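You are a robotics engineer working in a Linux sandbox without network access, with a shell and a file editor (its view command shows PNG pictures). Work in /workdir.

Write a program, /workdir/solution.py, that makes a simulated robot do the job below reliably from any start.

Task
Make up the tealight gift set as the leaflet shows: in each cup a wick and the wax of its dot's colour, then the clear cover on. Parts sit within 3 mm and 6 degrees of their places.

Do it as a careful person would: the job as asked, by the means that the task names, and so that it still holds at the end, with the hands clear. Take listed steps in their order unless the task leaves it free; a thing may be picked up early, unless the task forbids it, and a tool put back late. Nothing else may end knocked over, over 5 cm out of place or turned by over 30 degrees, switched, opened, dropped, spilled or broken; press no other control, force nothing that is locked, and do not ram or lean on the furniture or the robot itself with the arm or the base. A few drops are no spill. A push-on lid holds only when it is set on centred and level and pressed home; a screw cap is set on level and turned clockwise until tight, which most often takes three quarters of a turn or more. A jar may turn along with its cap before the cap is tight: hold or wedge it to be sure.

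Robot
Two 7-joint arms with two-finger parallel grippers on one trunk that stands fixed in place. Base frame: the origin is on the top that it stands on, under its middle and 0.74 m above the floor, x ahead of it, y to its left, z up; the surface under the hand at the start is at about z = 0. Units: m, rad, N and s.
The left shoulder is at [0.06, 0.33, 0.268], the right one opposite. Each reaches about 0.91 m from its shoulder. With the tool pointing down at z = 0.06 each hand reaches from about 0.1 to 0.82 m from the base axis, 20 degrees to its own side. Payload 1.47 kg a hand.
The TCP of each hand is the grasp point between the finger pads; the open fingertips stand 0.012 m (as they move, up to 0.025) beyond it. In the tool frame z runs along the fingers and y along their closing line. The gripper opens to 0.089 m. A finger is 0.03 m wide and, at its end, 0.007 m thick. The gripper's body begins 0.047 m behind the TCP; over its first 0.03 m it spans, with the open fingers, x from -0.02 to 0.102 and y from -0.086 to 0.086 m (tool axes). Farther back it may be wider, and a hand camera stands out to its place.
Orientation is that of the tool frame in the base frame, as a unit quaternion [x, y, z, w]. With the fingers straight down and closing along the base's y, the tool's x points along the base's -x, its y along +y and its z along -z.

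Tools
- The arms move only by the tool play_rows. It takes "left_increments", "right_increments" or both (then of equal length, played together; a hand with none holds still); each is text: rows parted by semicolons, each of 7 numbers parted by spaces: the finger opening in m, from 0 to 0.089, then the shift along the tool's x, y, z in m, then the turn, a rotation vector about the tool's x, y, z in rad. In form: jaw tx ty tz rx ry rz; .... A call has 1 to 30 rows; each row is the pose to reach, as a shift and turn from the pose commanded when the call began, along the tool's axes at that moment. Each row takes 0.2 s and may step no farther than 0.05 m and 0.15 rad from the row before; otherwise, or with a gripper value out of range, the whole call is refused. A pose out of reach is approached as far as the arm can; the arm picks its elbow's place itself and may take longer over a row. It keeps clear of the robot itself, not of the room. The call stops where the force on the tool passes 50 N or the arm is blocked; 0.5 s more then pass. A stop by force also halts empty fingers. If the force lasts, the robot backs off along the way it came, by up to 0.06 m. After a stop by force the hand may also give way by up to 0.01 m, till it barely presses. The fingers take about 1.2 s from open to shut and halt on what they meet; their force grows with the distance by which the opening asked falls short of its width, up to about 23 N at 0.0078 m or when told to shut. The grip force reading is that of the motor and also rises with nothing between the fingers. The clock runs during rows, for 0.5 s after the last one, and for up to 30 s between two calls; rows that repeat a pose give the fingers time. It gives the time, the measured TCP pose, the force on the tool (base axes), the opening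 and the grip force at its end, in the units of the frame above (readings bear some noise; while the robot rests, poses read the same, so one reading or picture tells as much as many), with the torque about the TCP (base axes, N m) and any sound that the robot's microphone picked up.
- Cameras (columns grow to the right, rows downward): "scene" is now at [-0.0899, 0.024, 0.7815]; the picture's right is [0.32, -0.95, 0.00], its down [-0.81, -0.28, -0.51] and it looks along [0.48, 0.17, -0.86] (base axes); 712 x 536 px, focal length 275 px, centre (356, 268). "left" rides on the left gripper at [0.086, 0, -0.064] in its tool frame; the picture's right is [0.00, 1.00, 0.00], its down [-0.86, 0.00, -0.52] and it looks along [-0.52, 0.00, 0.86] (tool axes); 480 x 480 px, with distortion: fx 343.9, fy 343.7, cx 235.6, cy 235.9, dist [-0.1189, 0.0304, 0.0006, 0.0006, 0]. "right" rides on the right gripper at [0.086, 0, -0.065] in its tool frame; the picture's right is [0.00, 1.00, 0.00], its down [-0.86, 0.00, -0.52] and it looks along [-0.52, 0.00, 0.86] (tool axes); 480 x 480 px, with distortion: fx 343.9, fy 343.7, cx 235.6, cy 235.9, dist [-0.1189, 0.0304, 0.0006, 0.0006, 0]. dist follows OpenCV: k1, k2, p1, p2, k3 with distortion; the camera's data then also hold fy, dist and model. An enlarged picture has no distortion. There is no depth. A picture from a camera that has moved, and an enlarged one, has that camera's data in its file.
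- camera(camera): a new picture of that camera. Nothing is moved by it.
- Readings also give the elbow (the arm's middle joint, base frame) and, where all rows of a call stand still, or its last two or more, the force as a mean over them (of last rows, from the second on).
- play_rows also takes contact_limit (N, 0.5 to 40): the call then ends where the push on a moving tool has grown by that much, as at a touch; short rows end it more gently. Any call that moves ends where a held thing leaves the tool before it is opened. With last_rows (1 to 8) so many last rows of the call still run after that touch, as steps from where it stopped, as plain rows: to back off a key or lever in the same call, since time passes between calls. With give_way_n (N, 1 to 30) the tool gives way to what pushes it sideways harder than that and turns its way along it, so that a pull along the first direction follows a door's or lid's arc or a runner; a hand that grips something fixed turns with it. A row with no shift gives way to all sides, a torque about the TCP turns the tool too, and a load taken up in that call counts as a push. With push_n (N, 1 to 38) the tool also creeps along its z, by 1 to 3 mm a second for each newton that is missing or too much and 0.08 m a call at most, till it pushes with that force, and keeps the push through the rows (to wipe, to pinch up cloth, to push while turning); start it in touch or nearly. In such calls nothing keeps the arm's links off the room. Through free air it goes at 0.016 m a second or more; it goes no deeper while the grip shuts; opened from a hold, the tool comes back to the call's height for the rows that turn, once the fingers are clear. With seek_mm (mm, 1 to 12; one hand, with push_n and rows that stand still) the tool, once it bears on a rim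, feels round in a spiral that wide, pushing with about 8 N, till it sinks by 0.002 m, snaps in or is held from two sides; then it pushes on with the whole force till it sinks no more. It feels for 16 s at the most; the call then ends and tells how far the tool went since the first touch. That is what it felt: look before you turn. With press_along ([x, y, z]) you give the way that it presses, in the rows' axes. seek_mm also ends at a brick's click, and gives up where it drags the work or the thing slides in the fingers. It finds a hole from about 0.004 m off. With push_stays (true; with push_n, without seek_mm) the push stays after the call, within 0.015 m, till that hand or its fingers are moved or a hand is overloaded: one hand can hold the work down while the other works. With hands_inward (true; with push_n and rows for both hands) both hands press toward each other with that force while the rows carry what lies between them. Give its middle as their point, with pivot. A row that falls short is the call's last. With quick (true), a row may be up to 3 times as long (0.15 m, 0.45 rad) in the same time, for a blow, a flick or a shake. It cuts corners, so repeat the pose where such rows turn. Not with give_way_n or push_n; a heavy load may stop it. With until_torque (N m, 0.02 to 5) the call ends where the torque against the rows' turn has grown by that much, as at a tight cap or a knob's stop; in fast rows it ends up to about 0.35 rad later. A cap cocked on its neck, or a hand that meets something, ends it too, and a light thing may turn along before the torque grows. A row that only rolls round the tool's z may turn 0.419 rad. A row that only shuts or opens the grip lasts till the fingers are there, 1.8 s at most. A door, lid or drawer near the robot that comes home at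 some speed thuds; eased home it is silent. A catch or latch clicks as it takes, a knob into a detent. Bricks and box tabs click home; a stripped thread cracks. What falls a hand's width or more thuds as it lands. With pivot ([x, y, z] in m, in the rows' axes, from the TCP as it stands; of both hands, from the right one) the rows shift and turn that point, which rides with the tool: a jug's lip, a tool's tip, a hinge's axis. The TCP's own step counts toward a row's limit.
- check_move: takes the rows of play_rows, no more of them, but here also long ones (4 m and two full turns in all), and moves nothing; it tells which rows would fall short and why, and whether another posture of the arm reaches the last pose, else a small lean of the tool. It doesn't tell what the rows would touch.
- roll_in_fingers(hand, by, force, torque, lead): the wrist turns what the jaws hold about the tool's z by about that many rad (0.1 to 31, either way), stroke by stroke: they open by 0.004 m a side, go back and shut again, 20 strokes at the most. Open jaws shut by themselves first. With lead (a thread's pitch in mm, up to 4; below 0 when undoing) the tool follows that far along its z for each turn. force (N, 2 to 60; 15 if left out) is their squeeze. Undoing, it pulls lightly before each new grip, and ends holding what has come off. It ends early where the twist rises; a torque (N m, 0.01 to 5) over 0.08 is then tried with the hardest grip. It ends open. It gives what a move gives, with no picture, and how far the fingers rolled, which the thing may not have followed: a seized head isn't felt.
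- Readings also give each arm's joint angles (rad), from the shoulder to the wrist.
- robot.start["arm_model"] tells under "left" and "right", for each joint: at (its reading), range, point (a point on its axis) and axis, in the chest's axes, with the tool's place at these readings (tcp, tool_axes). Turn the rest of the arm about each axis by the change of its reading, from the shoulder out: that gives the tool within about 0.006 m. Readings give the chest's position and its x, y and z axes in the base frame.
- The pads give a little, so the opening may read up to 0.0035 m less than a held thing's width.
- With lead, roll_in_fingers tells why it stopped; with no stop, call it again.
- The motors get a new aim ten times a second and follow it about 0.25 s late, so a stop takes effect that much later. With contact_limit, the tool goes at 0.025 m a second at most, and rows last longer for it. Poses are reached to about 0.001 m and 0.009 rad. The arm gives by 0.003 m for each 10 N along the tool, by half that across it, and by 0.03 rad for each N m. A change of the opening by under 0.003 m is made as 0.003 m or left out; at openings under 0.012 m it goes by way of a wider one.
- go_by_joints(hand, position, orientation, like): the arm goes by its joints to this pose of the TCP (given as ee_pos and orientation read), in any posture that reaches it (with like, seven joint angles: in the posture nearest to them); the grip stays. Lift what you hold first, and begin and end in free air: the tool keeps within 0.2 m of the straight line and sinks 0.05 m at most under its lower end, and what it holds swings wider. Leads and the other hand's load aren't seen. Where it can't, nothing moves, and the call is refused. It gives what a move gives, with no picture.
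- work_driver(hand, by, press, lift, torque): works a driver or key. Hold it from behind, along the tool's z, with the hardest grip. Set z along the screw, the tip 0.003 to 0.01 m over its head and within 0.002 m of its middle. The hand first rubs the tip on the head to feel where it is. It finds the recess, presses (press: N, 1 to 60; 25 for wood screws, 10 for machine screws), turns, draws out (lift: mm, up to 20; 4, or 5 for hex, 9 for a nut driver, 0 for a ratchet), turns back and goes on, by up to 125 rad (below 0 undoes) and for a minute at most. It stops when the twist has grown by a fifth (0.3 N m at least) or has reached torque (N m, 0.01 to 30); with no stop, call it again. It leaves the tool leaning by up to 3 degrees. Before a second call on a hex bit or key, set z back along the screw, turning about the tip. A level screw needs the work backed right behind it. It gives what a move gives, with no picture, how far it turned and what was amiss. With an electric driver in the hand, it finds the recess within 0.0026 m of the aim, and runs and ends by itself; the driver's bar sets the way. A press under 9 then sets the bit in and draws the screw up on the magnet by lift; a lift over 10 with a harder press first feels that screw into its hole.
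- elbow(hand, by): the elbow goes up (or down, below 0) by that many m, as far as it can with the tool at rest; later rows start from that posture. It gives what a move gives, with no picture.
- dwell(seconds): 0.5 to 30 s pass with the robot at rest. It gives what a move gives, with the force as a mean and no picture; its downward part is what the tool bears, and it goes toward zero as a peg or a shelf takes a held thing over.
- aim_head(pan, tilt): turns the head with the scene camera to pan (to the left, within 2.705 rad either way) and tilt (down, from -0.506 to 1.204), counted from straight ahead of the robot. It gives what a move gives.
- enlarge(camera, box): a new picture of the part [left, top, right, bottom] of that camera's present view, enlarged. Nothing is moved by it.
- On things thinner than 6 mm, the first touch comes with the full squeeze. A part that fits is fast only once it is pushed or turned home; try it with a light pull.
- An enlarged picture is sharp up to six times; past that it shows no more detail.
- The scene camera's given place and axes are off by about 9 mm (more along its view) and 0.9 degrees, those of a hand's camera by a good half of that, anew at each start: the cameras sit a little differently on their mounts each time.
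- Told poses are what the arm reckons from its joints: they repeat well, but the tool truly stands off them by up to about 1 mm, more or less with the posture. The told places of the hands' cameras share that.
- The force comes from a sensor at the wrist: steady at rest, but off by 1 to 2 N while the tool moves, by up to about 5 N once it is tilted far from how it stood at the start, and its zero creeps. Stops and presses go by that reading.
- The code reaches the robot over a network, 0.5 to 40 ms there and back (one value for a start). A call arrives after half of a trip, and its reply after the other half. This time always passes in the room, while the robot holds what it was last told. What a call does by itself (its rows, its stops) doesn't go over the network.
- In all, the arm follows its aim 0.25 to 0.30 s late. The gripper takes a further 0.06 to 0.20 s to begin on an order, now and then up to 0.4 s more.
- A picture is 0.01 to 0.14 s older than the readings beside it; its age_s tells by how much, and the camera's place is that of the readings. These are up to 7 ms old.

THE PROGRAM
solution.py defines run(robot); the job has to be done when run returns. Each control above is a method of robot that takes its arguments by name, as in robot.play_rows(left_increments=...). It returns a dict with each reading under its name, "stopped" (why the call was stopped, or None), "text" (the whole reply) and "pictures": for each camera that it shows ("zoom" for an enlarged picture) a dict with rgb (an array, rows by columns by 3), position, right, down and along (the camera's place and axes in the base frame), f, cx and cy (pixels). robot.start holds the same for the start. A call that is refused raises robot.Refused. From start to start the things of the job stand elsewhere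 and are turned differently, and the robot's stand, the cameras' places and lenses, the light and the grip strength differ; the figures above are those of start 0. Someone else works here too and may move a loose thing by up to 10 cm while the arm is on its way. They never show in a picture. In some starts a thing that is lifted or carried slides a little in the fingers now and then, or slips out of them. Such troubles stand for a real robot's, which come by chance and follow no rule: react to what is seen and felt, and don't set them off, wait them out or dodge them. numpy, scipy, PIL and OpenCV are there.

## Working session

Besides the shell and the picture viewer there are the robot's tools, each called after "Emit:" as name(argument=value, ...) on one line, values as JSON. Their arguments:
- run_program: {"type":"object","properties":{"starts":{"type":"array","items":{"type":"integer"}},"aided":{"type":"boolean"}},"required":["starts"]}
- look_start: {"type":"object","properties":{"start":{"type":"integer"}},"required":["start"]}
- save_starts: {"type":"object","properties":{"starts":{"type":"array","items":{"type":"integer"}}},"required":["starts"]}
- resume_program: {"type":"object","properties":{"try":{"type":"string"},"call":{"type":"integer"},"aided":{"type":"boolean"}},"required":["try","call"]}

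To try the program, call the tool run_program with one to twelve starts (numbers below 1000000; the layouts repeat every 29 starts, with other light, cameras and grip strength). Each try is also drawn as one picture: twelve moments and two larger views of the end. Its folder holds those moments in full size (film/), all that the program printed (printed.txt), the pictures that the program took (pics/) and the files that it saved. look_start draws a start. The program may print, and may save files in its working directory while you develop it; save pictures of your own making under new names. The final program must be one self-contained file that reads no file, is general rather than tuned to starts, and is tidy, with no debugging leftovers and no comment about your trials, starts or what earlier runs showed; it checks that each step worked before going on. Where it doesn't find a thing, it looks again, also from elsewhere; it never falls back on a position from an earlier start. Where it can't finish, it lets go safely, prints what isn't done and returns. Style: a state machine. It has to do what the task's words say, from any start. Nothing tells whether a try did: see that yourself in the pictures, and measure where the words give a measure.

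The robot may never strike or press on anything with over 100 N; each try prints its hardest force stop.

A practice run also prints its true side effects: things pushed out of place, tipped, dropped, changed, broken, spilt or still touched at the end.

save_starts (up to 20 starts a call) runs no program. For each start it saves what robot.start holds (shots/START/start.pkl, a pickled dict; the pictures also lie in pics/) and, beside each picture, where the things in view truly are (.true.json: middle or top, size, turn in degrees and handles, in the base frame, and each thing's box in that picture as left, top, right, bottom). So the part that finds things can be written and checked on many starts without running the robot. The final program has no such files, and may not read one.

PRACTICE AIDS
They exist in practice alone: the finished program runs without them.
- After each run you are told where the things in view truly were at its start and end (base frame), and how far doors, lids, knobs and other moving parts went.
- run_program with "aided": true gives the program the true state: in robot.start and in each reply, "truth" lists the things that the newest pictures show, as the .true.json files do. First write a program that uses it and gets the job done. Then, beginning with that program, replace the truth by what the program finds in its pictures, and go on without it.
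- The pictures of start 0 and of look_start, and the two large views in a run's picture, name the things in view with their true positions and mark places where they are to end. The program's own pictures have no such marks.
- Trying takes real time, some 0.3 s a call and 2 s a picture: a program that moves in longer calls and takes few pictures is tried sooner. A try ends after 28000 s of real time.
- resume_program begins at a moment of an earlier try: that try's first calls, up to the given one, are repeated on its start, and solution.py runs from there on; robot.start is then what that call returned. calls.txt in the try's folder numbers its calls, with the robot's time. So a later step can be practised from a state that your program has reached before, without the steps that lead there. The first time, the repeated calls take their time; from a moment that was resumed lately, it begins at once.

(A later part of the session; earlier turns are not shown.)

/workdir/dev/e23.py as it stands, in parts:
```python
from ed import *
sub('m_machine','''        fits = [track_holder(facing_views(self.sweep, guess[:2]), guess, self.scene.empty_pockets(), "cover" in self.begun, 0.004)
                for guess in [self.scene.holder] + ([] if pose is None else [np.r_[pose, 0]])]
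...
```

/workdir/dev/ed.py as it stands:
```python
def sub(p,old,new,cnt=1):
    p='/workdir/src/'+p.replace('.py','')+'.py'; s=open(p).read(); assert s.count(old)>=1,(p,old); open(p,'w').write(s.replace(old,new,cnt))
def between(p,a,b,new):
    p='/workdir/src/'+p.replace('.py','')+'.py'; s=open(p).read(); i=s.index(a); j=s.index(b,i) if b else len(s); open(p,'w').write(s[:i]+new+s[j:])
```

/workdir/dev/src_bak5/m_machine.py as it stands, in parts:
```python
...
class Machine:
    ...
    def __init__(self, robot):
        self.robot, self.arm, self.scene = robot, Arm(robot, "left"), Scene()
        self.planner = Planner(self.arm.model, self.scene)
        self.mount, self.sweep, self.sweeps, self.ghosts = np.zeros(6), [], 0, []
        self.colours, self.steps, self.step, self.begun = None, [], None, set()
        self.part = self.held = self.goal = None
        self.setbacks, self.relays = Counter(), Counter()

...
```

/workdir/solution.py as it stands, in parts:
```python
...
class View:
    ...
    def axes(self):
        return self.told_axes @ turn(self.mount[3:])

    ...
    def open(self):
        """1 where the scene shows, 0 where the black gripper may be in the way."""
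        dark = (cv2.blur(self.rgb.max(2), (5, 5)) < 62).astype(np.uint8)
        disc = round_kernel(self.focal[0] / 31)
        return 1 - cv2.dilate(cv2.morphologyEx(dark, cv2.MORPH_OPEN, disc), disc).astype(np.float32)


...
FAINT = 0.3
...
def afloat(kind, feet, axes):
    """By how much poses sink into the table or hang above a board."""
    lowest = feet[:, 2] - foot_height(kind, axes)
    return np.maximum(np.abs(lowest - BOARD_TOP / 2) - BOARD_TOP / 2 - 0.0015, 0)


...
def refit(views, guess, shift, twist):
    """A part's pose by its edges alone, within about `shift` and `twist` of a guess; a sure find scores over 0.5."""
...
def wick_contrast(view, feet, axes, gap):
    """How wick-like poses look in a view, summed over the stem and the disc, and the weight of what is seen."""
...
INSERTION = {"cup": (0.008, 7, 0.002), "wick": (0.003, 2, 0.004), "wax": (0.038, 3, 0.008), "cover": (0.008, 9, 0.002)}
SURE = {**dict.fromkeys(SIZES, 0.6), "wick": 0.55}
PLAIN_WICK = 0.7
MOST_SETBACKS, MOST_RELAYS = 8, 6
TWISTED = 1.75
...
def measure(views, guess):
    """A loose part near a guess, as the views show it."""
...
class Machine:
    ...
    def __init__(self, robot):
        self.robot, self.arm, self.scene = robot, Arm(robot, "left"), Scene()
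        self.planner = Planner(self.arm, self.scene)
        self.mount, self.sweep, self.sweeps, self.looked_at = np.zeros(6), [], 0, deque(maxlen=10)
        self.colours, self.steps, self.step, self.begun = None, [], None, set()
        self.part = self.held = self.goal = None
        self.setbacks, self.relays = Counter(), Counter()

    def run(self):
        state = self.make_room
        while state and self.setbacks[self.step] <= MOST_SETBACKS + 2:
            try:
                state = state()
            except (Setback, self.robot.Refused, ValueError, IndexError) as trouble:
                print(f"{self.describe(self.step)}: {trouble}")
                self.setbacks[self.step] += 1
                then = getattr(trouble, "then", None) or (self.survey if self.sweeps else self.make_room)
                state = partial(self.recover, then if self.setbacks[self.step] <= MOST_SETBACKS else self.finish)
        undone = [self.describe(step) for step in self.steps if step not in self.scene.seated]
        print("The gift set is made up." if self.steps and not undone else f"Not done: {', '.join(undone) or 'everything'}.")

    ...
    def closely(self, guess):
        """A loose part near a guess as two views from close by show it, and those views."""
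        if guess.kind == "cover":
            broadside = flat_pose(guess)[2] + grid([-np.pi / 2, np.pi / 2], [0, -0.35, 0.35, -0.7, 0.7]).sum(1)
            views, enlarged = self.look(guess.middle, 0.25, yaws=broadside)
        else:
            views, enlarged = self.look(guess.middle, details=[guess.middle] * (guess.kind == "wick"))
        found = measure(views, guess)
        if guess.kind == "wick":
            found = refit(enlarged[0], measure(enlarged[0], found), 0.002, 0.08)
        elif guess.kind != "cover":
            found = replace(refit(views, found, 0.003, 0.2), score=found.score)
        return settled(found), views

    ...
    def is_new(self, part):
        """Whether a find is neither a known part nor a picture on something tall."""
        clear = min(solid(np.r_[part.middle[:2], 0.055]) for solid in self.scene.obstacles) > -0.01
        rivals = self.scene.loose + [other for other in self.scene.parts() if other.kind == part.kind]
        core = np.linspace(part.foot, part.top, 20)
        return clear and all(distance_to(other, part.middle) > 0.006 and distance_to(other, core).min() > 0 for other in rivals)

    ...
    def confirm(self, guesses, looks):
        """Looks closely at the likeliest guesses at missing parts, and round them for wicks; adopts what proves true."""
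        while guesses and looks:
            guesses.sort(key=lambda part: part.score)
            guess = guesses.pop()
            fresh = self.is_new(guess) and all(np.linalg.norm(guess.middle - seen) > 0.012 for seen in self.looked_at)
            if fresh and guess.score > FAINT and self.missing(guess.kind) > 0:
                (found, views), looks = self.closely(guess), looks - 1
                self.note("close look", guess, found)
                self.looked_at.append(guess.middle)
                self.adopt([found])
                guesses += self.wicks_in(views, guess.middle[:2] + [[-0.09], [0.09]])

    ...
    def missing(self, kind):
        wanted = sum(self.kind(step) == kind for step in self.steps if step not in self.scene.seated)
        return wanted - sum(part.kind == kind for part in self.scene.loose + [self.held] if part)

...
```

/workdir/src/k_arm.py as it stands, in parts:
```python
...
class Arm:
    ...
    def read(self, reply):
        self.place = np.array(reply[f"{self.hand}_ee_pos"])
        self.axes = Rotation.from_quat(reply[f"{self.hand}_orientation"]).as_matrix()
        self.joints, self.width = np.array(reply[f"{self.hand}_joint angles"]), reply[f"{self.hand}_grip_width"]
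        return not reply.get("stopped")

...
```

```bash
cd /workdir && cat src/a_head.py src/b_view.py
```

```text
"""Makes up the tealight gift set: four cups, four wicks, four waxes, then the clear cover.

The left hand does the work and finds everything with its own camera, whose mount is
calibrated on the holder. Lengths are in metres, in the base frame unless noted.
"""
from collections import Counter, deque
from copy import copy
from dataclasses import dataclass, field, replace
from functools import cached_property, partial
from itertools import combinations, product

import cv2
import numpy as np
from scipy import ndimage
from scipy.optimize import least_squares
from scipy.spatial.transform import Rotation

UP = np.array([0.0, 0.0, 1.0])

# Holder, in its own frame: x along the row of pockets, the dots on the -y side.
POCKET_X = 0.051 * (np.arange(4) - 1.5)
POCKET_RADIUS, POCKET_EDGE, POCKET_FLOOR = 0.0211, 0.0223, 0.016
DOT_Y, DOT_RADIUS, DOT_TOP = -0.0344, 0.0065, 0.016
BASE_OUTLINE, LEDGE_TOP = (0.110, -0.0418, 0.0319), 0.015
PLATFORM_OUTLINE, PLATFORM_TOP = (0.102, -0.024, 0.024), 0.0236

# Parts: half width and height. A wax goes by the name of its colour.
WAXES = ("pink", "purple", "teal", "cream")
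SIZES = {"cup": (0.0202, 0.019), "wick": (0.0075, 0.038), "cover": (0.0264, 0.046),
         **{colour: (0.018, 0.024) for colour in WAXES}}
CUP_MOUTH, CUP_THROAT, CUP_FLOOR, CHAMFER = 0.0193, 0.0186, 0.003, 0.001
STEM_RADIUS, DISC_HEIGHT, COLLAR_RADIUS, COLLAR_TOP, HOLE_RADIUS = 0.0012, 0.0011, 0.00175, 0.005, 0.002
COVER_HALF_LENGTH, LABEL_HALF_LENGTH = 0.1045, 0.025
BOARD_TOP = 0.009

WORK_AREA = np.array([[0.05, -0.40], [0.64, 0.80]])


# ---------------------------------------------------------------- geometry

def unit(v):
    return v / np.maximum(np.linalg.norm(v, axis=-1, keepdims=True), 1e-12)


def wrap(angle):
    return (angle + np.pi) % (2 * np.pi) - np.pi


def rot(axis, angle):
    v = np.zeros(np.shape(angle) + (3,))
    v[..., "xyz".index(axis)] = angle
    return Rotation.from_rotvec(v).as_matrix()


def turn(rotvec):
    return Rotation.from_rotvec(rotvec).as_matrix()


def grid(*ranges):
    return np.stack(np.meshgrid(*ranges, indexing="ij"), -1).reshape(-1, len(ranges))


def circle(centre, radius, count):
    """Points and tangents of a level circle."""
    a = np.linspace(0, 2 * np.pi, count, endpoint=False)
    return centre + radius * np.c_[np.cos(a), np.sin(a), 0 * a], np.c_[-np.sin(a), np.cos(a), 0 * a]


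def segment(a, b, count):
    a, b = np.array(a, float), np.array(b, float)
    return a + (b - a) * np.linspace(0.06, 0.94, count)[:, None], np.tile(unit(b - a), (count, 1))


def rectangle(half_x, y0, y1, z):
    c = [(-half_x, y0, z), (half_x, y0, z), (half_x, y1, z), (-half_x, y1, z)]
    return join(segment(c[i], c[(i + 1) % 4], 12 if i % 2 else 28) for i in range(4))


def join(curves):
    return tuple(np.concatenate(part) for part in zip(*curves))


def frame_of(pose):
    """Origin and axes of a flat thing at the pose (x, y, yaw), or (x, y, yaw, z)."""
    cos, sin = np.cos(pose[2]), np.sin(pose[2])
    return np.array([pose[0], pose[1], sum(pose[3:])]), np.array([[cos, -sin, 0], [sin, cos, 0], [0, 0, 1]])


def placed(pose, points):
    origin, axes = frame_of(pose)
    return np.asarray(points) @ axes.T + origin


def local(pose, points):
    origin, axes = frame_of(pose)
    return (points - origin) @ axes


def upright_along(axis):
    """The least turn that takes UP to each axis."""
    tilt = np.arccos(np.clip(axis[..., 2:], -1, 1))
    return turn(unit(np.cross(UP, axis) + [1e-9, 0, 0]) * tilt)


def tilted(tilts, count):
    """Axes of a part at each tilt, toward `count` directions."""
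    tilt, way = grid(tilts, np.linspace(0, 2 * np.pi, count, endpoint=False)).T
    return upright_along(np.c_[np.sin(tilt) * np.cos(way), np.sin(tilt) * np.sin(way), np.cos(tilt)])


@dataclass(eq=False)
class Part:
    """A part's pose: the middle of its underside, and axes with z its up and x the way the cover's label reads."""
    kind: str
    foot: np.ndarray
    axes: np.ndarray = field(default_factory=lambda: np.eye(3))
    score: float = 0.0

    @property
    def up(self):
        return self.axes[:, 2]

    @property
    def tilt(self):
        return np.arccos(np.clip(self.up[2], -1, 1))

    @property
    def top(self):
        return self.foot + self.up * SIZES[self.kind][1]

    @property
    def middle(self):
        return (self.foot + self.top) / 2

    @property
    def lowest(self):
        return self.foot[2] - foot_height(self.kind, self.axes)

    def shifted(self, by):
        return replace(self, foot=self.foot + by)

    def out_of(self, place, axes):
        """The same part, taken from the frame (place, axes) into the frame that this is given in."""
        return replace(self, foot=place + axes @ self.foot, axes=axes @ self.axes)

    def into(self, place, axes):
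        return replace(self, foot=(self.foot - place) @ axes, axes=axes.T @ self.axes)


def hull_points(part):
    """Points whose hull holds a part, with a little to spare."""
    radius, height = SIZES[part.kind]
    if part.kind == "cover":
        points = grid(*(np.array([-1, 1]) * (half + 0.002) for half in (COVER_HALF_LENGTH, radius)), [0, height])
    else:
        points = np.vstack([circle(UP * z, radius + 0.002, 12)[0] for z in (-0.002, height)])
    return points @ part.axes.T + part.foot


def foot_height(kind, axes):
    """Height of the foot over the lowest point, for parts with these axes."""
    (radius, height), (along, across, rise) = SIZES[kind], np.moveaxis(axes[..., 2, :], -1, 0)
    lean = np.hypot(along, across)
    sag = COVER_HALF_LENGTH * np.abs(along) + radius * np.abs(across) if kind == "cover" else radius * lean
    return np.maximum(sag, (STEM_RADIUS * lean if kind == "wick" else sag) - height * rise)


# ---------------------------------------------------------------- pictures

CAMERA_PLACE = np.array([0.086, 0, -0.0645])
CAMERA_AXES = rot("y", -0.5434) @ rot("z", np.pi / 2)
PALENESS = np.float32([-6, -6, 3])


class View:
    """A picture of the hand camera, with the tool's told pose. `mount` is the shared correction of the camera's seat."""

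    def __init__(self, picture, place, axes, mount):
        self.rgb, self.mount = picture["rgb"], mount
        self.told_place, self.told_axes = place + axes @ CAMERA_PLACE, axes @ CAMERA_AXES
        self.focal = np.array([picture["f"], picture.get("fy", picture["f"])], float)
        self.middle = np.array([picture["cx"], picture["cy"]], float)
        self.dist = np.array(picture.get("dist", np.zeros(5)), float)
        self.size, self.floor = np.array(self.rgb.shape[1::-1]), -np.inf

    @property
    def place(self):
        return self.told_place + self.told_axes @ self.mount[:3]

    @property
    def axes(self):
        return self.told_axes @ turn(self.mount[3:])

    def within(self, place, axes):
        """The same view, with its camera given in the frame (place, axes)."""
        view = copy(self)
        view.told_place, view.told_axes = (self.told_place - place) @ axes, axes.T @ self.told_axes
        return view

    def above(self, level):
        """The same view, with what lies under a level counted as hidden."""
        view = copy(self)
        view.floor = level
        return view

    def without(self, points):
        """The same view, with the hull of these points counted as hidden."""
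        view = copy(self)
        hull = cv2.convexHull(self.project(points).astype(np.int32))
        view.open = cv2.fillConvexPoly(self.open.copy(), hull, 0)
        return view

    def past(self, solids):
        """The same view, with all counted as hidden that tall solids hide of the table."""
        view = copy(self)
        pixels = grid(*(np.linspace(2, n - 2, 120) for n in self.size))
        rays = np.array([self.on_level(pixels, z) for z in (0.05, 0.065, 0.085, 0.11, 0.14, 0.18)])
        clear = np.min([solid(rays) for solid in solids], (0, 1)) > 0.003
        view.open = self.open * cv2.resize(np.float32(clear.reshape(120, 120).T), self.open.shape[::-1])
        return view

    def whole(self):
        """The same view, with nothing counted as hidden."""
        view = copy(self)
        view.open = np.ones_like(self.open)
        return view

    @cached_property
    def tones(self):
        """Per pixel log R/G and log G/B, which shadows leave alone, and log brightness."""
        r, g, b = cv2.split(np.log(cv2.GaussianBlur(self.rgb.astype(np.float32), (0, 0), 0.7) + 4))
        return cv2.merge([r - g, g - b, (r + g + b) / 3])

    @cached_property
    def warmth(self):
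        return self.tones[..., 0] + self.tones[..., 1]

    @cached_property
    def tint(self):
        """About 0 for wood, cork, grey and cream; high for pink and purple, low for teal."""
        return self.tones[..., 0] - 0.6 * self.tones[..., 1]

    @cached_property
    def light(self):
        return self.tones[..., 2].copy()

    @cached_property
    def paleness(self):
        return self.tones @ PALENESS

    @cached_property
    def hues(self):
        return hue_of(self.tones)

    def project(self, points):
        q = (points - self.place) @ self.axes
        xy = np.clip(q[..., :2] / np.maximum(q[..., 2:], 1e-3), -1.3, 1.3)
        if self.dist.any():
            k1, k2, p1, p2, k3 = self.dist
            x, y = xy[..., 0], xy[..., 1]
            r = x * x + y * y
            gain = 1 + r * (k1 + r * (k2 + r * k3))
            xy = np.stack([x * gain + 2 * p1 * x * y + p2 * (r + 2 * x * x),
                           y * gain + 2 * p2 * x * y + p1 * (r + 2 * y * y)], -1)
        return xy * self.focal + self.middle

    def on_level(self, pixels, z):
        """Where the pixels' rays meet the level z."""
        matrix = np.array([[self.focal[0], 0, self.middle[0]], [0, self.focal[1], self.middle[1]], [0, 0, 1]])
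        xy = cv2.undistortPoints(np.array(pixels, float).reshape(-1, 1, 2), matrix, self.dist).reshape(-1, 2)
        rays = np.c_[xy, np.ones(len(xy))] @ self.axes.T
        return self.place + rays * (z - self.place[2]) / np.minimum(rays[:, 2:], -1e-3)

    def scale(self, point):
        """Pixels per metre at a point."""
        return self.focal[0] / max((point - self.place) @ self.axes[:, 2], 0.02)

    @cached_property
    def table_scale(self):
        return self.scale(self.on_level(self.size / 2, 0.015)[0])

    def box_round(self, point, radius):
        """The square of the picture round a point, as (left, top, right, bottom)."""
        half = min(radius * self.scale(point), self.size.min() / 2)
        middle = np.clip(self.project(point), half, self.size - half)
        return np.r_[middle - half, middle + half].round().astype(int).tolist()

    def shows(self, pixels):
        return sample(self.open, pixels) > 0.99

    @cached_property
    def open(self):
        """1 where the scene shows, 0 where the black gripper may be in the way."""
        dark = (cv2.blur(self.rgb.max(2), (5, 5)) < 62).astype(np.uint8)
        disc = round_kernel(self.focal[0] / 31)
        return 1 - cv2.dilate(cv2.morphologyEx(dark, cv2.MORPH_OPEN, disc), disc).astype(np.float32)


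def round_kernel(size):
    return cv2.getStructuringElement(cv2.MORPH_ELLIPSE, (int(size) | 1, int(size) | 1))


def hue_of(tones):
    """Index into WAXES of the strong colour that each tone shows, or -1."""
    u, v = tones[..., 0], tones[..., 1]
    return np.select([u < -0.2, (v < -0.07) & (u > 0.1) & (u + v > 0.03), (v < -0.1) & (u > 0.08)],
                     [2, 0, 1], -1).astype(np.int8)


def sample(image, pixels):
    """Bilinear reading of an image, 0 outside it."""
    flat = np.asarray(pixels, np.float32).reshape(-1, 2)
    width = 1024
    padded = np.zeros((len(flat) // width + 1, width, 2), np.float32)
    padded.reshape(-1, 2)[:len(flat)] = flat
    values = cv2.remap(image, padded, None, cv2.INTER_LINEAR).reshape((-1,) + image.shape[2:])
    return values[:len(flat)].reshape(np.shape(pixels)[:-1] + image.shape[2:])


EDGE_GAIN = np.array([2.0, 2.0, 1.0])


def normals(view, points, tangents):
    """A curve's pixels, and its normals there: outward for a loop that runs anticlockwise as seen."""
    pixels = view.project(points)
    along = unit(view.project(points + 1e-4 * tangents) - pixels)
    return pixels, along[..., ::-1] * [-1, 1]


def nearest_edges(view, points, tangents, reach):
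    """The strongest edge within `reach` (m) across a curve: its pixels, normals and which are sound."""
    pixels, across = normals(view, points, tangents)
    span = max(reach * view.scale(points.mean(0)), 1.75) + 1
    steps = np.arange(-span, span + 0.01, 0.25)
    probes = pixels[:, None] + across[:, None] * steps[:, None]
    slope = ndimage.gaussian_filter1d(sample(view.tones, probes), 2.5, axis=1, order=1, mode="nearest")
    strength = 4 * np.linalg.norm(slope * EDGE_GAIN, axis=2)
    peak = strength[:, 3:-3].argmax(1) + 3
    before, at, after = (strength[np.arange(len(peak)), peak + k] for k in (-1, 0, 1))
    offset = steps[peak] + 0.125 * np.clip((before - after) / (before - 2 * at + after - 1e-9), -1, 1)
    sound = (at > 0.015) & (at >= before) & (at >= after) & view.shows(probes[:, [0, -1]]).all(1)
    return pixels + across * offset[:, None], across, sound


def fit_edges(views, curves, guess, reaches, stiffness):
    """Fits the parameters of curves(parameters, view) to the edges in the views; `stiffness` draws them to zero.

    Returns them with the share of the visible curve that lies on an edge.
    """
    x, prior, share = np.array(guess, float), np.diag(np.square(stiffness)), 0.0
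    for reach in reaches if views else ():
        found = []
        for view in views:
            points, tangents, visible = curves(x, view)
            pixels, across, sound = nearest_edges(view, points, tangents, reach)
            seen = visible & view.shows(view.project(points)) & (points[:, 2] > view.floor)
            found.append((pixels, across, sound & seen, seen, view.scale(points.mean(0))))

        def misses(y):
            return np.concatenate([((view.project(curves(y, view)[0]) - pixels) * across).sum(1)[used] / scale
                                   for view, (pixels, across, used, _, scale) in zip(views, found)]) * 1000

        miss, step = misses(x), np.zeros(len(x))
        slope = np.column_stack([(misses(x + nudge) - miss) / 1e-5 for nudge in 1e-5 * np.eye(len(x))])
        for _ in range(10):
            weighted = slope.T / (1 + ((miss + slope @ step) / max(0.15, 250 * reach)) ** 2)
            step = -np.linalg.solve(weighted @ slope + prior + 9 * np.eye(len(x)), weighted @ miss + prior @ x)
        x = x + step
        share = (np.abs(misses(x)) < 0.35).sum() / max(sum(f[3].sum() for f in found), 1)
    return x, share
```

```bash
cd /workdir && cat src/e_edges.py src/f_wicks.py; cat dev/t28.py dev/t29.py; cat dev/spy.py dev/build.py
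```

```text
# ---------------------------------------------------------------- parts by their edges

def stem_outline(feet, up, eye):
    """Points, tangents and visibility of the outlines of wicks' stems: the rounded tip and the two sides."""
    tip = feet + up * (SIZES["wick"][1] - STEM_RADIUS)
    side = unit(np.cross(up, tip - eye))
    onward = unit(np.cross(tip - eye, side))
    angle, level = np.linspace(-1, 1, 5)[:, None, None], np.linspace(COLLAR_TOP + 0.001, 0.036, 12)[:, None, None]
    points = np.vstack([tip + STEM_RADIUS * (np.cos(angle) * onward + np.sin(angle) * side),
                        feet + level * up + STEM_RADIUS * side, feet + level * up - STEM_RADIUS * side])
    tangents = np.vstack([np.cos(angle) * side - np.sin(angle) * onward, np.tile(up, (2 * len(level), 1, 1))])
    return points.swapaxes(0, 1), tangents.swapaxes(0, 1), np.ones((len(feet), len(points)), bool)


COVER_HALVES = np.array([COVER_HALF_LENGTH, SIZES["cover"][0], SIZES["cover"][1] / 2])
# Points on the cover's twelve edges, clear of the label, as shares of its half sizes from its middle.
COVER_EDGES = np.vstack([grid(np.outer([-1, 1], np.linspace(0.33, 0.93, 5)).ravel(), [-1, 1], [-1, 1]),
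                         grid([-1, 1], np.linspace(-0.75, 0.75, 6), [-1, 1]), grid([-1, 1], [-1, 1], np.linspace(-0.75, 0.75, 6))])


def cover_outline(feet, axes, eye):
    """Points and tangents of the edges of covers, and which of them are outline."""
    middles, sides = feet + axes[:, :, 2] * COVER_HALVES[2], np.trunc(COVER_EDGES)
    facing = np.einsum("ni,nij->nj", eye - middles, axes)[:, None] * sides > COVER_HALVES
    points, tangents = (v @ axes.transpose(0, 2, 1) for v in (COVER_EDGES * COVER_HALVES, 1 - np.abs(sides)))
    return points + middles[:, None], tangents, facing.sum(2) == 1


def part_curves(kind, feet, axes, eye):
    """Points, tangents and visibility of the edges that parts at these poses show to the eye."""
    radius, height = SIZES[kind]
    facing = (((eye - feet) * axes[:, :, 2]).sum(1) > height * (kind != "wick"))[:, None]

    def posed(curve, visible=True):
        points, tangents = (v @ axes.transpose(0, 2, 1) for v in curve)
        return points + feet[:, None], tangents, np.broadcast_to(visible, points.shape[:2])

    if kind == "cover":
        label = [segment((x, -radius, height), (x, radius, height), 16) for x in (-LABEL_HALF_LENGTH, LABEL_HALF_LENGTH)]
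        squarely, outline = (unit(eye - feet) * axes[:, :, 2]).sum(1, keepdims=True) > 0.55, cover_outline(feet, axes, eye)
        return join_rows([posed(join([rectangle(COVER_HALF_LENGTH, -radius, radius, height), *label]), squarely),
                          (*outline[:2], outline[2] & ~squarely)])
    if kind == "wick":
        def ring(level, ring_radius, count, whole=False):
            points, tangents, _ = posed(circle(UP * level, ring_radius, count))
            return points, tangents, whole | (((eye - points) * (points - points.mean(1, keepdims=True))).sum(2) > 0)

        return join_rows([ring(DISC_HEIGHT, radius, 32, facing), ring(0, radius, 16, ~facing), ring(COLLAR_TOP, COLLAR_RADIUS, 12),
                          ring(DISC_HEIGHT, COLLAR_RADIUS, 12), stem_outline(feet, axes[:, :, 2], eye)])
    high, low = rims(kind, feet, axes, eye, 48)
    outward = unit(high[0] - high[0].mean(1, keepdims=True))
    if kind == "cup":
        mouth, throat = posed(circle(UP * height, CUP_MOUTH, 48)), posed(circle(UP * (height - CHAMFER), CUP_THROAT, 48))
        bevel_seen = ((eye - high[0]) * (0.65 * axes[:, None, :, 2] - outward)).sum(2, keepdims=True) > 0
        inner = np.where(bevel_seen, throat[0], mouth[0]), mouth[1], mouth[2] & facing
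        return join_rows([(*high[:2], high[2] | facing), inner, low])
    side_seen = ((eye - high[0]) * outward).sum(2) > 0
    bevel_seen = ((eye - high[0]) * (outward + axes[:, None, :, 2])).sum(2) > 0
    return join_rows([posed(circle(UP * height, radius - CHAMFER, 48), facing & (side_seen | ~bevel_seen)),
                      posed(circle(UP * height, HOLE_RADIUS, 16), facing), (*high[:2], bevel_seen), low])


def join_rows(curves):
    return tuple(np.concatenate(part, 1) for part in zip(*curves))


def edge_contrast(view, kind, feet, axes, gap):
    """Sum of the change of tone across each pose's edges, at most 1 a point, and the number of points seen."""
    points, tangents, visible = part_curves(kind, feet, axes, view.place)
    pixels, across = normals(view, points, tangents)
    across *= gap * view.scale(feet[0])
    seen = visible & view.shows(pixels) & (points[..., 2] > view.floor)
    change = np.linalg.norm((sample(view.tones, pixels + across) - sample(view.tones, pixels - across)) * EDGE_GAIN, axis=2)
    return (np.tanh(change / 0.25) * seen).sum(1), seen.sum(1)


def nudged(part, x, pivot):
    """A part shifted by x[:3] and turned by x[3:] about a pivot."""
    twist = turn(x[3:])
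    return replace(part, foot=pivot + x[:3] + twist @ (part.foot - pivot), axes=twist @ part.axes)


def refine(views, part, reaches, stiffness):
    """A part's pose fitted to its edges; its score becomes the share of them that was found."""
    def curves(x, view):
        moved = nudged(part, x, part.top)
        return [v[0] for v in part_curves(part.kind, moved.foot[None], moved.axes[None], view.place)]

    x, share = fit_edges(views, curves, np.zeros(6), reaches, stiffness)
    return replace(nudged(part, x, part.top), score=share)


def edge_likeness(views, kind, feet, axes, gap):
    change, seen = np.sum([edge_contrast(view, kind, feet, axes, gap) for view in views], 0)
    return change / (seen + 8)


def refit(views, guess, shift, twist):
    """A part's pose by its edges alone, within about `shift` and `twist` of a guess; a sure find scores over 0.5."""
    def score(feet, axes, gap):
        strayed = np.linalg.norm(feet - guess.foot, axis=1) / shift + np.linalg.norm(axes[:, :, 2] - guess.up, axis=1) / twist
        return edge_likeness(views, guess.kind, feet, axes, gap) - 0.02 * strayed

    moves = RANDOM.uniform(-1, 1, (2, 2000, 3))
    rounds = [(max(shift * k / 2, 0.0004), shift * k, twist * k) for k in (0.6, 0.35, 0.2, 0.1)]
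    found = climb(guess.kind, score, guess.foot + moves[0] * shift, turn(moves[1] * twist) @ guess.axes, rounds)
    fits = [refine(views, part, (0.0007, 0.0004, 0.0003), np.array([30, 30, 100, 2, 2, 2])) for part in (guess, found)]
    best = max(fits, key=lambda part: score(part.foot[None], part.axes[None], 0.0004)[0])
    return replace(best, score=edge_likeness(views, best.kind, best.foot[None], best.axes[None], 0.0004)[0])


def level_shift(view, part, reach):
    """The level shift that best lays a part on its edges in one view, and how much like it the view then looks."""
    best = np.zeros(3)
    for step, gap in ((reach / 5, 0.001), (reach / 15, 0.0005), (reach / 50, 0.0004)):
        shifts = best + grid(*[np.arange(-5, 6) * step] * 2, [0])
        scores = edge_likeness([view], part.kind, part.foot + shifts, np.tile(part.axes, (len(shifts), 1, 1)), gap)
        best = shifts[(scores - 8 * np.linalg.norm(shifts, axis=1)).argmax()]
    return best, scores.max()


def fit_held(view, expected):
    """The pose of a part between the fingers, in the tool frame: it can only slide and swing in the pads' plane."""
    def scores(feet, axes, gap):
        strayed = np.linalg.norm((feet - expected.foot) * [2, 2, 1], axis=1) + 0.02 * np.linalg.norm(axes[:, :, 2] - expected.up, axis=1)
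        return edge_likeness([view], expected.kind, feet, axes, gap) - 0.1 * np.sqrt(strayed / 0.01)

    steps = np.arange(-6, 6.1) * 0.0015
    swing = np.arange(-6, 6.1) * (0.02 if expected.kind == "cover" else 0.07)
    moves = grid(steps, [0], steps + 0.003, [0], swing, [0])
    twists = turn(moves[:, 3:])
    rough = scores(expected.top + moves[:, :3] + twists @ (expected.foot - expected.top), twists @ expected.axes, 0.0008)
    stiffness = np.array([200, 1000, 100, 20, 5, 20] if expected.kind == "wick" else [30, 30, 30, 20, 1, 1])

    def best_of(starts):
        fits = [refine([view], part, (0.0008, 0.0004, 0.0003), stiffness) for part in starts]
        return max(fits, key=lambda part: scores(part.foot[None], part.axes[None], 0.0003)[0] + part.score / 2)

    part = best_of([expected] + [nudged(expected, moves[i], expected.top) for i in np.argsort(-rough)[:2]])
    ray = unit(part.top - view.place)
    return best_of(replace(part, foot=part.foot + ray * step) for step in (0, -0.003, 0.003))


# ---------------------------------------------------------------- finding wicks

def pale_detail(view, width):
    """What is paler than its surroundings and narrower than `width`, about 1 for a wick."""
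    return cv2.morphologyEx(view.paleness, cv2.MORPH_TOPHAT, round_kernel(width * view.table_scale)) * view.open


def wick_guesses(views, area, count, taken):
    """Standing, leaning or lying poses along which the views agree on a pale line; taken(points) rules places out."""
    step = 0.002
    cells = table_cells(area, step)
    free = ~taken(np.dstack([cells, np.full(cells.shape[:2], 0.015)]))
    lines = [cv2.GaussianBlur(np.tanh(np.maximum(pale_detail(view, 0.007) - 0.3, 0) * 2), (0, 0), 0.0007 * view.table_scale)
             for view in views]
    blots = [np.tanh(np.maximum(pale_detail(view, 0.02) - 0.7, 0)) for view in views]
    levels = np.arange(0.003, 0.045, 0.004)
    layers = [np.pad(np.sqrt(mosaic(views, lines, cells, z, free) + 0.01), 20) for z in levels]
    axes = np.concatenate([[np.eye(3)] * 2, tilted([0.7, 0.9, 1.15, 1.4], 32), tilted([1.73] * 2, 32)])
    heights = foot_height("wick", axes)
    heights[[1, *range(-32, 0)]] += BOARD_TOP
    best, which = np.zeros(free.shape), np.zeros(free.shape, int)
    for n, (axis, height) in enumerate(zip(axes[:, :, 2], heights)):
        score = 0
        for x, y, z in np.outer([0.008, 0.014, 0.02, 0.026, 0.032], axis) + UP * height:
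            layer = layers[np.abs(levels - z).argmin()]
            score = score + layer[20 + round(x / step):, 20 + round(y / step):][:len(best), :best.shape[1]] / 5
        if n < 2:
            score += 0.3 * mosaic(views, blots, cells, height + 0.001, free)
        which[score > best] = n
        best = np.maximum(best, score)
    guesses = []
    for _ in range(count):
        i, j = np.unravel_index((best * free).argmax(), best.shape)
        guesses.append(Part("wick", np.r_[cells[i, j], heights[which[i, j]]], axes[which[i, j]]))
        best[np.linalg.norm(cells - cells[i, j], axis=2) < 0.014] = 0
    return guesses


def wick_contrast(view, feet, axes, gap):
    """How wick-like poses look in a view, summed over the stem and the disc, and the weight of what is seen."""
    along = np.array([0.006, 0.011, 0.016, 0.021, 0.026, 0.031, 0.036, 0.042, 0.047, -0.009])
    points = feet[:, None] + along[:, None] * axes[:, None, :, 2]
    pixels, across = normals(view, points, axes[:, None, :, 2])
    scale = view.scale(feet[0])
    across *= (STEM_RADIUS + max(gap, 0.0012)) * scale
    change = sample(view.tones, pixels) - sample(view.tones, np.array([pixels + across, pixels - across]))
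    pale, shaded = (change @ PALENESS).min(0), (change @ [-3, -3, -3]).min(0)
    ridge = np.tanh(np.maximum(np.maximum(pale, shaded), -0.2) / 0.9)
    spread = np.linalg.norm(pixels[:, 6] - pixels[:, 0], axis=1) / scale / 0.03
    seen = view.shows(pixels) * np.clip(2 * spread - 0.3, 0.05, 1)[:, None]
    stem = (ridge * seen)[:, :7].sum(1) - (np.maximum(ridge, 0) * seen)[:, 7:].sum(1)

    rim, tangents = (v @ axes.transpose(0, 2, 1) for v in circle(UP * DISC_HEIGHT / 2, SIZES["wick"][0], 12))
    pixels, across = normals(view, feet[:, None] + rim, tangents)
    across *= gap * scale
    change = np.linalg.norm((sample(view.tones, pixels + across) - sample(view.tones, pixels - across)) * EDGE_GAIN, axis=2)
    shown = view.shows(pixels) * 0.4
    return stem + (np.tanh(change / 0.3) * shown).sum(1), seen[:, :7].sum(1) + shown.sum(1)


def fit_wick(views, guess):
    """The pose of a wick near a guess; a sure find scores over 0.6."""
    views = facing_views(views, guess.middle[:2])
    if not views:
        return guess

    def score(feet, axes, gap):
        contrast, seen = np.sum([wick_contrast(view, feet, axes, gap) for view in views], 0)
        return contrast / (np.maximum(seen, 18) + 1) - 40 * afloat("wick", feet, axes)

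    rounds = [(0.0018, 0.003, 0.15), (0.0016, 0.002, 0.1), (0.0012, 0.001, 0.05), (0.0008, 0.0006, 0.03), (0.0007, 0.0004, 0.02)]
    slanted = tilted([0.5, 0.7, 0.9, 1.1, 1.3, 1.5, 1.73], 32)
    starts = [resting("wick", guess.foot[:2], 0.009, 0.0015, np.eye(3)[None], 0),
              (guess.foot + np.outer(np.arange(-6, 6) * 0.002, guess.up), np.tile(guess.axes, (12, 1, 1))),
              *(resting("wick", (guess.foot + share * (guess.top - guess.foot))[:2], 0.003, 0.003, slanted, share)
                for share in (0, 0.6))]
    return max((climb("wick", score, feet, axes, rounds, 0.5) for feet, axes in starts), key=lambda part: part.score)
from data import *
import re, multiprocessing as mp
cv2.setNumThreads(1)
def load(name):
    try: D=run(name)
    except Exception: return []
    blocks={}; cur=None
    for l in open(f'/workdir/runs/{name}/log.txt'):
        m=re.match(r'\[(\w+)\] .* call (\d+) ',l)
        if m: cur=(m[1],int(m[2])); blocks[cur]=[]
        elif cur and re.match(r'\s+(close look|located) <wick',l): blocks[cur].append(l)
    out=[]
    for d in D['data']:
        ls=blocks.get((d['state'],d['call']),[]); P=d['pics']
        G=[P[i:i+4] for i in range(len(P)-3) if not P[i]['box'] and P[i+1]['box'] and not P[i+2]['box'] and P[i+3]['box']]
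        k=0
        for l in ls:
            mid,up,sc=re.findall(r'<wick \[([^\]]*)\](?: up\[([^\]]*)\])? t\d+ s(-?[\d.]+)',l)[-1]
            mid=np.array(mid.split(),float)/1000; up=unit(np.array(up.split(),float)) if up else UP
            part=Part('wick',mid-up*0.019,upright_along(up),float(sc))
            def cen(g):
                return sum(np.linalg.norm(rv(p,D['mount']).project(mid)-240) for p in (g[1],g[3]))
            if not G: continue
            g=min(G,key=cen)
            T=[t for p in g for t in p['truth'] if 'wick' in t['name']]
            e=min([np.linalg.norm(mid-t['centre']) for t in T],default=1)
            if any(p['truth'] for p in g): out.append((name,d['call'],[g[1],g[3]],D['mount'],part,e))
    return out
names=sorted(os.path.basename(n) for n in glob.glob('/workdir/runs/0[12]*') if os.path.basename(n)[:3] in('016','018','020','024','025'))
with mp.Pool(2) as p: S=[o for r in p.map(load,names) for o in r]
pickle.dump(S,open('wl.pkl','wb')); print(len(S),sum(s[5]<0.006 for s in S))
from data import *
S=pickle.load(open('wl.pkl','rb'))
rows=[]
for name,call,g,m,part,e in S:
    V=[rv(p,m) for p in g]
    q=refine(V,part,(0.0005,0.0003),np.array([30,30,100,2,2,2]))
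    c=[wick_contrast(v,q.foot[None],q.axes[None],0.0007) for v in V]
    w=[float(a[0]/(b[0]+0.5)) for a,b in c]
    tot=float(sum(a[0] for a,b in c)/(max(sum(b[0] for a,b in c),18)+1))
    rows.append((name,call,e,part.score,q.score,tot,min(w),np.degrees(part.tilt)))
pickle.dump(rows,open('wl2.pkl','wb'))
T=np.array([r[3:] for r in rows if r[2]<0.006]); F=np.array([r[3:] for r in rows if r[2]>0.015])
print(len(T),np.percentile(T,[0,1,5,50],axis=0).round(2)); print(len(F),np.percentile(F,[50,90,100],axis=0).round(2))
print('worst true'); [print(r[0],r[1],np.round(r[2:],3)) for r in sorted([r for r in rows if r[2]<0.015],key=lambda r:r[3]+r[5])[:10]]
print('best false'); [print(r[0],r[1],np.round(r[2:],3)) for r in sorted([r for r in rows if r[2]>0.015],key=lambda r:-r[3]-r[5])[:10]]


import pickle, time, traceback
np.set_printoptions(precision=4, suppress=True, linewidth=250)
NAMES={'deep metal cup':'cup','pressed wax blank':'wax','waxed wick':'wick','clear cover':'cover','tealight holder':'holder'}
CAP=3000
class SpyRobot:
    def __init__(s,robot,log): s.r=robot; s.start=robot.start; s.Refused=robot.Refused; s.log=log; s.truth=[]; s.n=0; s.last=robot.start
    def __getattr__(s,name):
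        def call(**k):
            s.n+=1
            try: o=getattr(s.r,name)(**k)
            except s.Refused as e: print(f'   #{s.n} {name} REFUSED',e,k if name!='play_rows' else '',file=s.log); raise
            if o.get('truth') is not None and name in('camera','enlarge'): s.truth=[t for t in o['truth'] if 'size' in t]
            if name in('camera','enlarge'): s.pic=o['pictures']['left' if name=='camera' else 'zoom']
            else: s.last=o
            snd=[l for l in o['text'].split('\n') if 'sound' in l.lower() or 'microphone' in l.lower()]
            if (o.get('stopped') and 'as much as was asked' not in o['stopped']) or snd or 'seek_mm' in k: print(f'   #{s.n} {name} stop:',str(o.get('stopped'))[:130],snd,'p',o.get('left_ee_pos'),'F',o.get('left_wrist_force'),'w',o.get('left_grip_width'),[l for l in o['text'].split('\n') if not l.startswith(('left_','right_','clock','chest','head'))] if 'seek_mm' in k else '',file=s.log)
            return o
        return call
class SpyMachine(Machine):
    def __init__(s,robot):
        s.log=open('log.txt','w',buffering=1); s.data=[]; s.state=None; s.t0=time.time()
        super().__init__(SpyRobot(robot,s.log))
        for n in 'make_room survey calibrate take_stock seek_wicks choose locate grasp drag carry insert verify inspect search_holder set_down recover finish'.split():
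            if hasattr(s,n): setattr(s,n,s.wrap(n,getattr(s,n)))
    def wrap(s,n,f):
        def g(*a):
            s.state=n; s.data.append(dict(state=n,step=s.step,call=s.robot.n,part=s.pk(s.part),held=s.pk(s.held),holder=s.scene.holder,loose=[s.pk(p) for p in s.scene.loose],seated={k:s.pk(p) for k,p in s.scene.seated.items()},pics=[],colours=s.colours))
            if n!='choose': print(f'[{n}] {s.step} call {s.robot.n} clock {s.robot.last["clock"]:.0f} real {time.time()-s.t0:.0f} cpu {time.process_time():.0f}',file=s.log)
            if time.time()-s.t0>CAP: raise KeyboardInterrupt
            try: r=f(*a)
            except Exception as e: print('  !! SETBACK' if isinstance(e,(Setback,s.robot.Refused)) else traceback.format_exc(),e,'w',s.arm.width,file=s.log); raise
            if n in('take_stock','seek_wicks','search_holder') and r==s.choose:
                T=[t for d in s.data[-5:] for p in d['pics'] for t in p['truth']]
                print('      loose',len(s.scene.loose),'missing',[k for k in SIZES if s.missing(k)>0],[s.fmt(p,T) for p in s.scene.loose if p.tilt>0.1 or 'err' not in s.fmt(p,T)],file=s.log)
            return r
        return g
    def travel(s,goal):
        q0=s.arm.joints
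        try: super().travel(goal)
        finally:
            if goal.joints is not None:
                r=s.arm.row_to(goal.place,goal.axes); d=np.abs(s.arm.joints-goal.joints)[3:].max()
                s.data[-1].setdefault('moves',[]).append((q0,goal.joints,s.arm.joints,goal.place,goal.axes,r))
                if d>1.3 or s.arm.joints[3]>3.12 or np.linalg.norm(r[:3])>0.004 or np.linalg.norm(r[3:])>0.02: print('   travel to',goal.place,'left',r,'q',s.arm.joints.round(2),'plan',goal.joints.round(2),file=s.log)
    def dump(s):
        if time.time()-getattr(s,'td',s.t0)>600: s.td=time.time(); s.save()
    def save(s): pickle.dump(dict(data=s.data,mount=s.mount,start={k:v for k,v in s.robot.start.items() if k!='pictures'}),open('data.pkl','wb'))
    def pk(s,p): return p and (p.kind,p.foot,p.axes,p.score)
    def snap(s,box=None):
        p0,R0=s.arm.place,s.arm.axes; v=super().snap(box); creep=s.arm.row_to(p0,R0)
        pic=dict(s.robot.pic); pic['rgb']=cv2.imencode('.png',pic['rgb'])[1]
        s.data[-1]['pics'].append(dict(pic=pic,p=s.arm.place,R=s.arm.axes,w=s.arm.width,truth=s.robot.truth,box=box,creep=creep,held=s.pk(s.held)))
        return v
    def fmt(s,a,T=None):
        if isinstance(a,list): return '['+', '.join(s.fmt(x) for x in a)+']'
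        if isinstance(a,Part):
            k='wax' if a.kind in WAXES else a.kind
            T=[t for t in (T or s.robot.truth) if NAMES.get(t['name'])==k]
            x=min(T,key=lambda t:np.linalg.norm(a.middle-t['centre'])) if T else None
            e=f" err{((a.middle-x['centre'])*1000).round(1)} t{x['tilt']}" if x and np.linalg.norm(a.middle-x['centre'])<0.02 else ''
            return f"<{a.kind} {(a.middle*1000).round(1)} up{a.up.round(2)} t{np.degrees(a.tilt):.0f} s{a.score:.2f}{e}>"
        if isinstance(a,float): return f'{a:.3f}'
        return str(a)
    def note(s,*a):
        extra=''
        if a[0] in('holder','calibrated'): extra=[(t['centre'],t['yaw']) for t in s.robot.truth if 'holder' in t['name']]
        if a[0]=='held': extra='world '+s.fmt(a[1].out_of(s.arm.place,s.arm.axes))+s.fmt(a[2].out_of(s.arm.place,s.arm.axes))
        print('  ',*[s.fmt(x) for x in a],extra,file=s.log)
def run(robot):
    m=SpyMachine(robot)
    try: m.run()
    except KeyboardInterrupt: print('CAP')
    finally: m.save()
    print('calls',m.robot.n,'real',round(time.time()-m.t0))
import glob,sys
parts=sorted(glob.glob('/workdir/src/[a-y]_*.py'))
txt=''.join(open(p).read() for p in parts)
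open('/workdir/dev/sol.py','w').write(txt)
if len(sys.argv)>1:
    extra=''.join(open(p).read() for p in sys.argv[1:] if p!='-')
    open('/workdir/solution.py','w').write(txt+extra)
```

```bash
cd /workdir/dev && cat > e1.py <<'EOF'
from ed import *
sub('f_wicks','''def fit_wick(views, guess):''','''def wick_likeness(views, feet, axes, gap):
    contrast, seen = np.sum([wick_contrast(view, feet, axes, gap) for view in views], 0)
    return contrast / (np.maximum(seen, 18) + 1)


def fit_wick(views, guess):''')
sub('f_wicks','''        contrast, seen = np.sum([wick_contrast(view, feet, axes, gap) for view in views], 0)
        return contrast / (np.maximum(seen, 18) + 1) - 40 * afloat("wick", feet, axes)''','''        return wick_likeness(views, feet, axes, gap) - 40 * afloat("wick", feet, axes)''')
sub('m_machine','''            found = refit(enlarged[0], measure(enlarged[0], found), 0.002, 0.08)
''','''            found = refit(enlarged[0], measure(enlarged[0], found), 0.002, 0.08)
            found.score = (found.score + wick_likeness(enlarged[0], found.foot[None], found.axes[None], 0.0007)[0]) / 2
''')
sub('m_machine','"wick": 0.55}','"wick": 0.56}')
sub('m_machine','MOST_SETBACKS, MOST_RELAYS = 8, 6','MOST_SETBACKS, MOST_RELAYS = 12, 6')
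sub('m_machine','np.zeros(6), [], 0, deque(maxlen=10)','np.zeros(6), [], 0, []')
sub('a_head','import Counter, deque','import Counter')
sub('m_machine','ValueError, IndexError)','ValueError, IndexError, cv2.error)')
sub('m_machine','''        while guesses and looks:
            guesses.sort(key=lambda part: part.score)
            guess = guesses.pop()
            fresh = self.is_new(guess) and all(np.linalg.norm(guess.middle - seen) > 0.012 for seen in self.looked_at)
            if fresh and guess.score > FAINT and self.missing(guess.kind) > 0:
                (found, views), looks = self.closely(guess), looks - 1
''','''        def visits(part, since=0):
            return sum(np.linalg.norm(part.middle - spot) < 0.012 for spot in self.looked_at[since:])

        earlier = len(self.looked_at)
        while guesses and len(self.looked_at) < earlier + looks:
            guesses.sort(key=lambda part: part.score - 0.15 * visits(part))
            guess = guesses.pop()
            if guess.score > FAINT and self.missing(guess.kind) > 0 and self.is_new(guess) and not visits(guess, earlier):
                found, views = self.closely(guess)
''')
EOF
python3 e1.py && grep -n "deque" ../src/*.py; cd .. && python3 dev/build.py dev/spy.py && python3 -c "import ast;ast.parse(open('solution.py').read())"; cat src/k_arm.py
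```

```text
# ---------------------------------------------------------------- the arm

DOWN = np.diag([-1.0, 1.0, -1.0])
WIDE_OPEN = 0.089


def pointing(yaw, lean=0.0):
    """Tool axes: straight down, leant about the closing line (camera side up if positive), turned."""
    return rot("z", yaw) @ rot("y", lean) @ DOWN


def fingertip(opening):
    """How far the fingertips stand beyond the TCP."""
    return np.interp(opening, [0, 0.02, 0.036, 0.045, 0.06, 0.089], [0.0241, 0.0251, 0.0245, 0.0234, 0.0208, 0.012])


def postures_between(a, b, shares):
    """Postures on the way from one to another, with the shoulder's three angles going the shortest way round."""
    ends = np.array([b, b * [1, -1, 1, 1, 1, 1, 1] + np.pi * np.array([1, 0, 1, 0, 0, 0, 0])])
    ways = np.c_[wrap(ends[:, :3] - a[:3]), ends[:, 3:] - a[3:]]
    return a + np.outer(shares, ways[(ways ** 2).sum(1).argmin()])


class Kinematics:
    """Closed-form model of a 7-joint arm with a ball shoulder, from the robot's own description."""

    def __init__(self, start, hand):
        model = start["arm_model"][hand]
        chest = np.array(start["chest axes"]).T
        points = np.array(model["point"] + [model["tcp"]]) @ chest.T + start["chest position"]
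        axes = np.array(model["axis"]) @ chest.T
        for i, angle in enumerate(model["at"]):
            back = turn(-angle * unit(axes[i]))
            points[i + 1:] = (points[i + 1:] - points[i]) @ back.T + points[i]
            axes[i + 1:] = axes[i + 1:] @ back.T
        self.shoulder = points[1]
        self.upper, self.fore, self.hand = np.diff(points[[1, 3, 5, 7]], axis=0) * [1, 0, 1]
        self.signs = np.sign(axes[:, 1] + axes[:, 2])
        self.limits = np.array(model["range"])

    def forward(self, joints):
        """TCP places, tool axes, elbows and wrists for rows of joint angles."""
        t = np.atleast_2d(joints) * self.signs
        upper = rot("z", t[:, 0]) @ rot("y", t[:, 1]) @ rot("z", t[:, 2])
        fore = upper @ rot("y", t[:, 3])
        hand = fore @ rot("z", t[:, 4]) @ rot("y", t[:, 5])
        elbow = self.shoulder + upper @ self.upper
        wrist = elbow + fore @ self.fore
        return wrist + hand @ self.hand, hand @ rot("z", t[:, 6] + np.pi), elbow, wrist

    def postures(self, place, axes):
        """Rows of joint angles that reach a pose with the wrist bent its usual way, over the range of the last joint."""
        t7 = np.linspace(-2.6, 2.6, 161)
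        hand = axes @ rot("z", -t7 - np.pi)
        reach = np.einsum("nji,nj->ni", hand, self.shoulder - place + hand @ self.hand)
        a, b = np.linalg.norm(self.upper), np.linalg.norm(self.fore)
        with np.errstate(invalid="ignore"):
            t4 = np.arccos(((reach ** 2).sum(1) - a * a - b * b) / (2 * a * b))
            t4 += np.arctan2(self.upper[0], self.upper[2]) - np.arctan2(self.fore[0], self.fore[2])
            back = -(rot("y", -np.nan_to_num(t4)) @ self.upper + self.fore)
            t6 = wrap(np.arccos(back[:, 2] / np.hypot(reach[:, 0], reach[:, 2])) - np.arctan2(reach[:, 0], reach[:, 2]))
        real = np.isfinite(t4 + t6)
        if not real.any():
            return np.zeros((0, 7))
        t4, t6, t7, hand, reach, back = (v[real] for v in (t4, t6, t7, hand, reach, back))
        mid = np.einsum("nij,nj->ni", rot("y", t6), reach)
        t5 = wrap(np.arctan2(back[:, 1], back[:, 0]) - np.arctan2(mid[:, 1], mid[:, 0]))
        upper = hand @ rot("y", -t6) @ rot("z", -t5) @ rot("y", -t4)
        t1, t2 = np.arctan2(upper[:, 1, 2], upper[:, 0, 2]), np.arccos(np.clip(upper[:, 2, 2], -1, 1))
        t3 = np.arctan2(upper[:, 2, 1], -upper[:, 2, 0])
        q = np.vstack([np.c_[t1, t2, t3, t4, t5, t6, t7],
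                       np.c_[wrap(t1 + np.pi), -t2, wrap(t3 + np.pi), t4, t5, t6, t7]]) * self.signs
        usual = (np.abs(q[:, 4]) < 1.5) & (q[:, 5] > 0.25) & (np.abs(q[:, 2]) < 1.6)
        return q[usual & ((q > self.limits[:, 0] + 0.02) & (q < self.limits[:, 1] - 0.02)).all(1)]

    def strain(self, q):
        """How awkward postures are: the elbow swung out or folded tight, twisted, or close to a joint's limit."""
        room = np.minimum(q - self.limits[:, 0], self.limits[:, 1] - q)
        swivel, folded = np.sin(q[:, 1]) * np.sin(q[:, 2]), np.maximum(1 - room[:, 3] / 0.22, 0)
        twist = 0.5 * q[:, 4] ** 2 + 0.2 * q[:, 2] ** 2 + 8 * np.maximum(np.abs(q[:, 6]) - 1.9, 0) ** 2
        return 10 * swivel ** 2 + 14 * folded ** 2 + twist + (0.03 / room).sum(1)

    def best(self, place, axes):
        """The easiest posture for a pose and its strain; (None, inf) if there is none."""
        q = self.postures(place, axes)
        if not len(q):
            return None, np.inf
        strain = self.strain(q)
        return q[strain.argmin()], strain.min()


class Arm:
    """One arm's readings and elementary moves. A move returns whether it ran to its end."""

    def __init__(self, robot, hand):
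        self.robot, self.hand, self.model = robot, hand, Kinematics(robot.start, hand)
        self.read(robot.start)
        self.jaw = min(self.width, WIDE_OPEN)

    def read(self, reply):
        self.place = np.array(reply[f"{self.hand}_ee_pos"])
        self.axes = Rotation.from_quat(reply[f"{self.hand}_orientation"]).as_matrix()
        self.joints, self.width = np.array(reply[f"{self.hand}_joint angles"]), reply[f"{self.hand}_grip_width"]
        return not reply.get("stopped")

    def easy_joints(self):
        """The easy posture that reaches the present pose with about the present roll."""
        options = self.model.postures(self.place, self.axes)
        if not len(options):
            return self.joints
        return options[(self.model.strain(options) + 3 * (options[:, 6] - self.joints[6]) ** 2).argmin()]

    def raise_elbow(self):
        """Brings the elbow up where it has sunk under that of the easy posture."""
        sunk = np.subtract(*self.model.forward([self.easy_joints(), self.joints])[2][:, 2])
        if sunk > 0.025:
            self.read(self.robot.elbow(hand=self.hand, by=float(sunk)))

    def row_to(self, place, axes):
        return np.concatenate([(place - self.place) @ self.axes, Rotation.from_matrix(self.axes.T @ axes).as_rotvec()], -1)

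    def play(self, rows, **options):
        text = ";".join(" ".join(f"{v:.6f}" for v in (self.jaw, *row)) for row in rows)
        return self.read(self.robot.play_rows(**{f"{self.hand}_increments": text}, **options))

    def pressing(self, force):
        """Options for a move that keeps pressing straight down."""
        return {"push_n": force, "press_along": (-UP @ self.axes).round(4).tolist()}

    def glide(self, place, axes=None, step=0.025, **options):
        """Goes to a pose in a straight line."""
        row = self.row_to(place, self.axes if axes is None else axes)
        count = int(min(max(np.linalg.norm(row[:3]) / step, np.linalg.norm(row[3:]) / 0.1), 28)) + 1
        return self.play(np.outer(np.r_[1:count + 1, count] / count, row), **options)

    def shift(self, by, **options):
        return self.glide(self.place + by, **options)

    def follow(self, places, axes):
        """Goes through poses that lie a row's step apart."""
        for rows in np.array_split(np.arange(len(places)), len(places) // 25 + 1):
            if not self.play(self.row_to(places[rows], axes[rows])):
                return False
            left = self.row_to(places[rows[-1]], axes[rows[-1]])
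            if np.linalg.norm(left[:3]) > 0.01 or np.linalg.norm(left[3:]) > 0.035:
                return False
        return True

    def grip(self, opening):
        self.jaw = opening
        self.play(np.zeros((1, 6)))
        return self.play(np.zeros((2, 6)))

    def swing(self, joints):
        """Goes to a posture by the joints, on a way of the robot's choosing: for use high over the table."""
        place, axes = (v[0] for v in self.model.forward(joints)[:2])
        return self.read(self.robot.go_by_joints(hand=self.hand, position=place.tolist(), like=np.asarray(joints).tolist(),
                                                 orientation=Rotation.from_matrix(axes).as_quat().tolist()))
```

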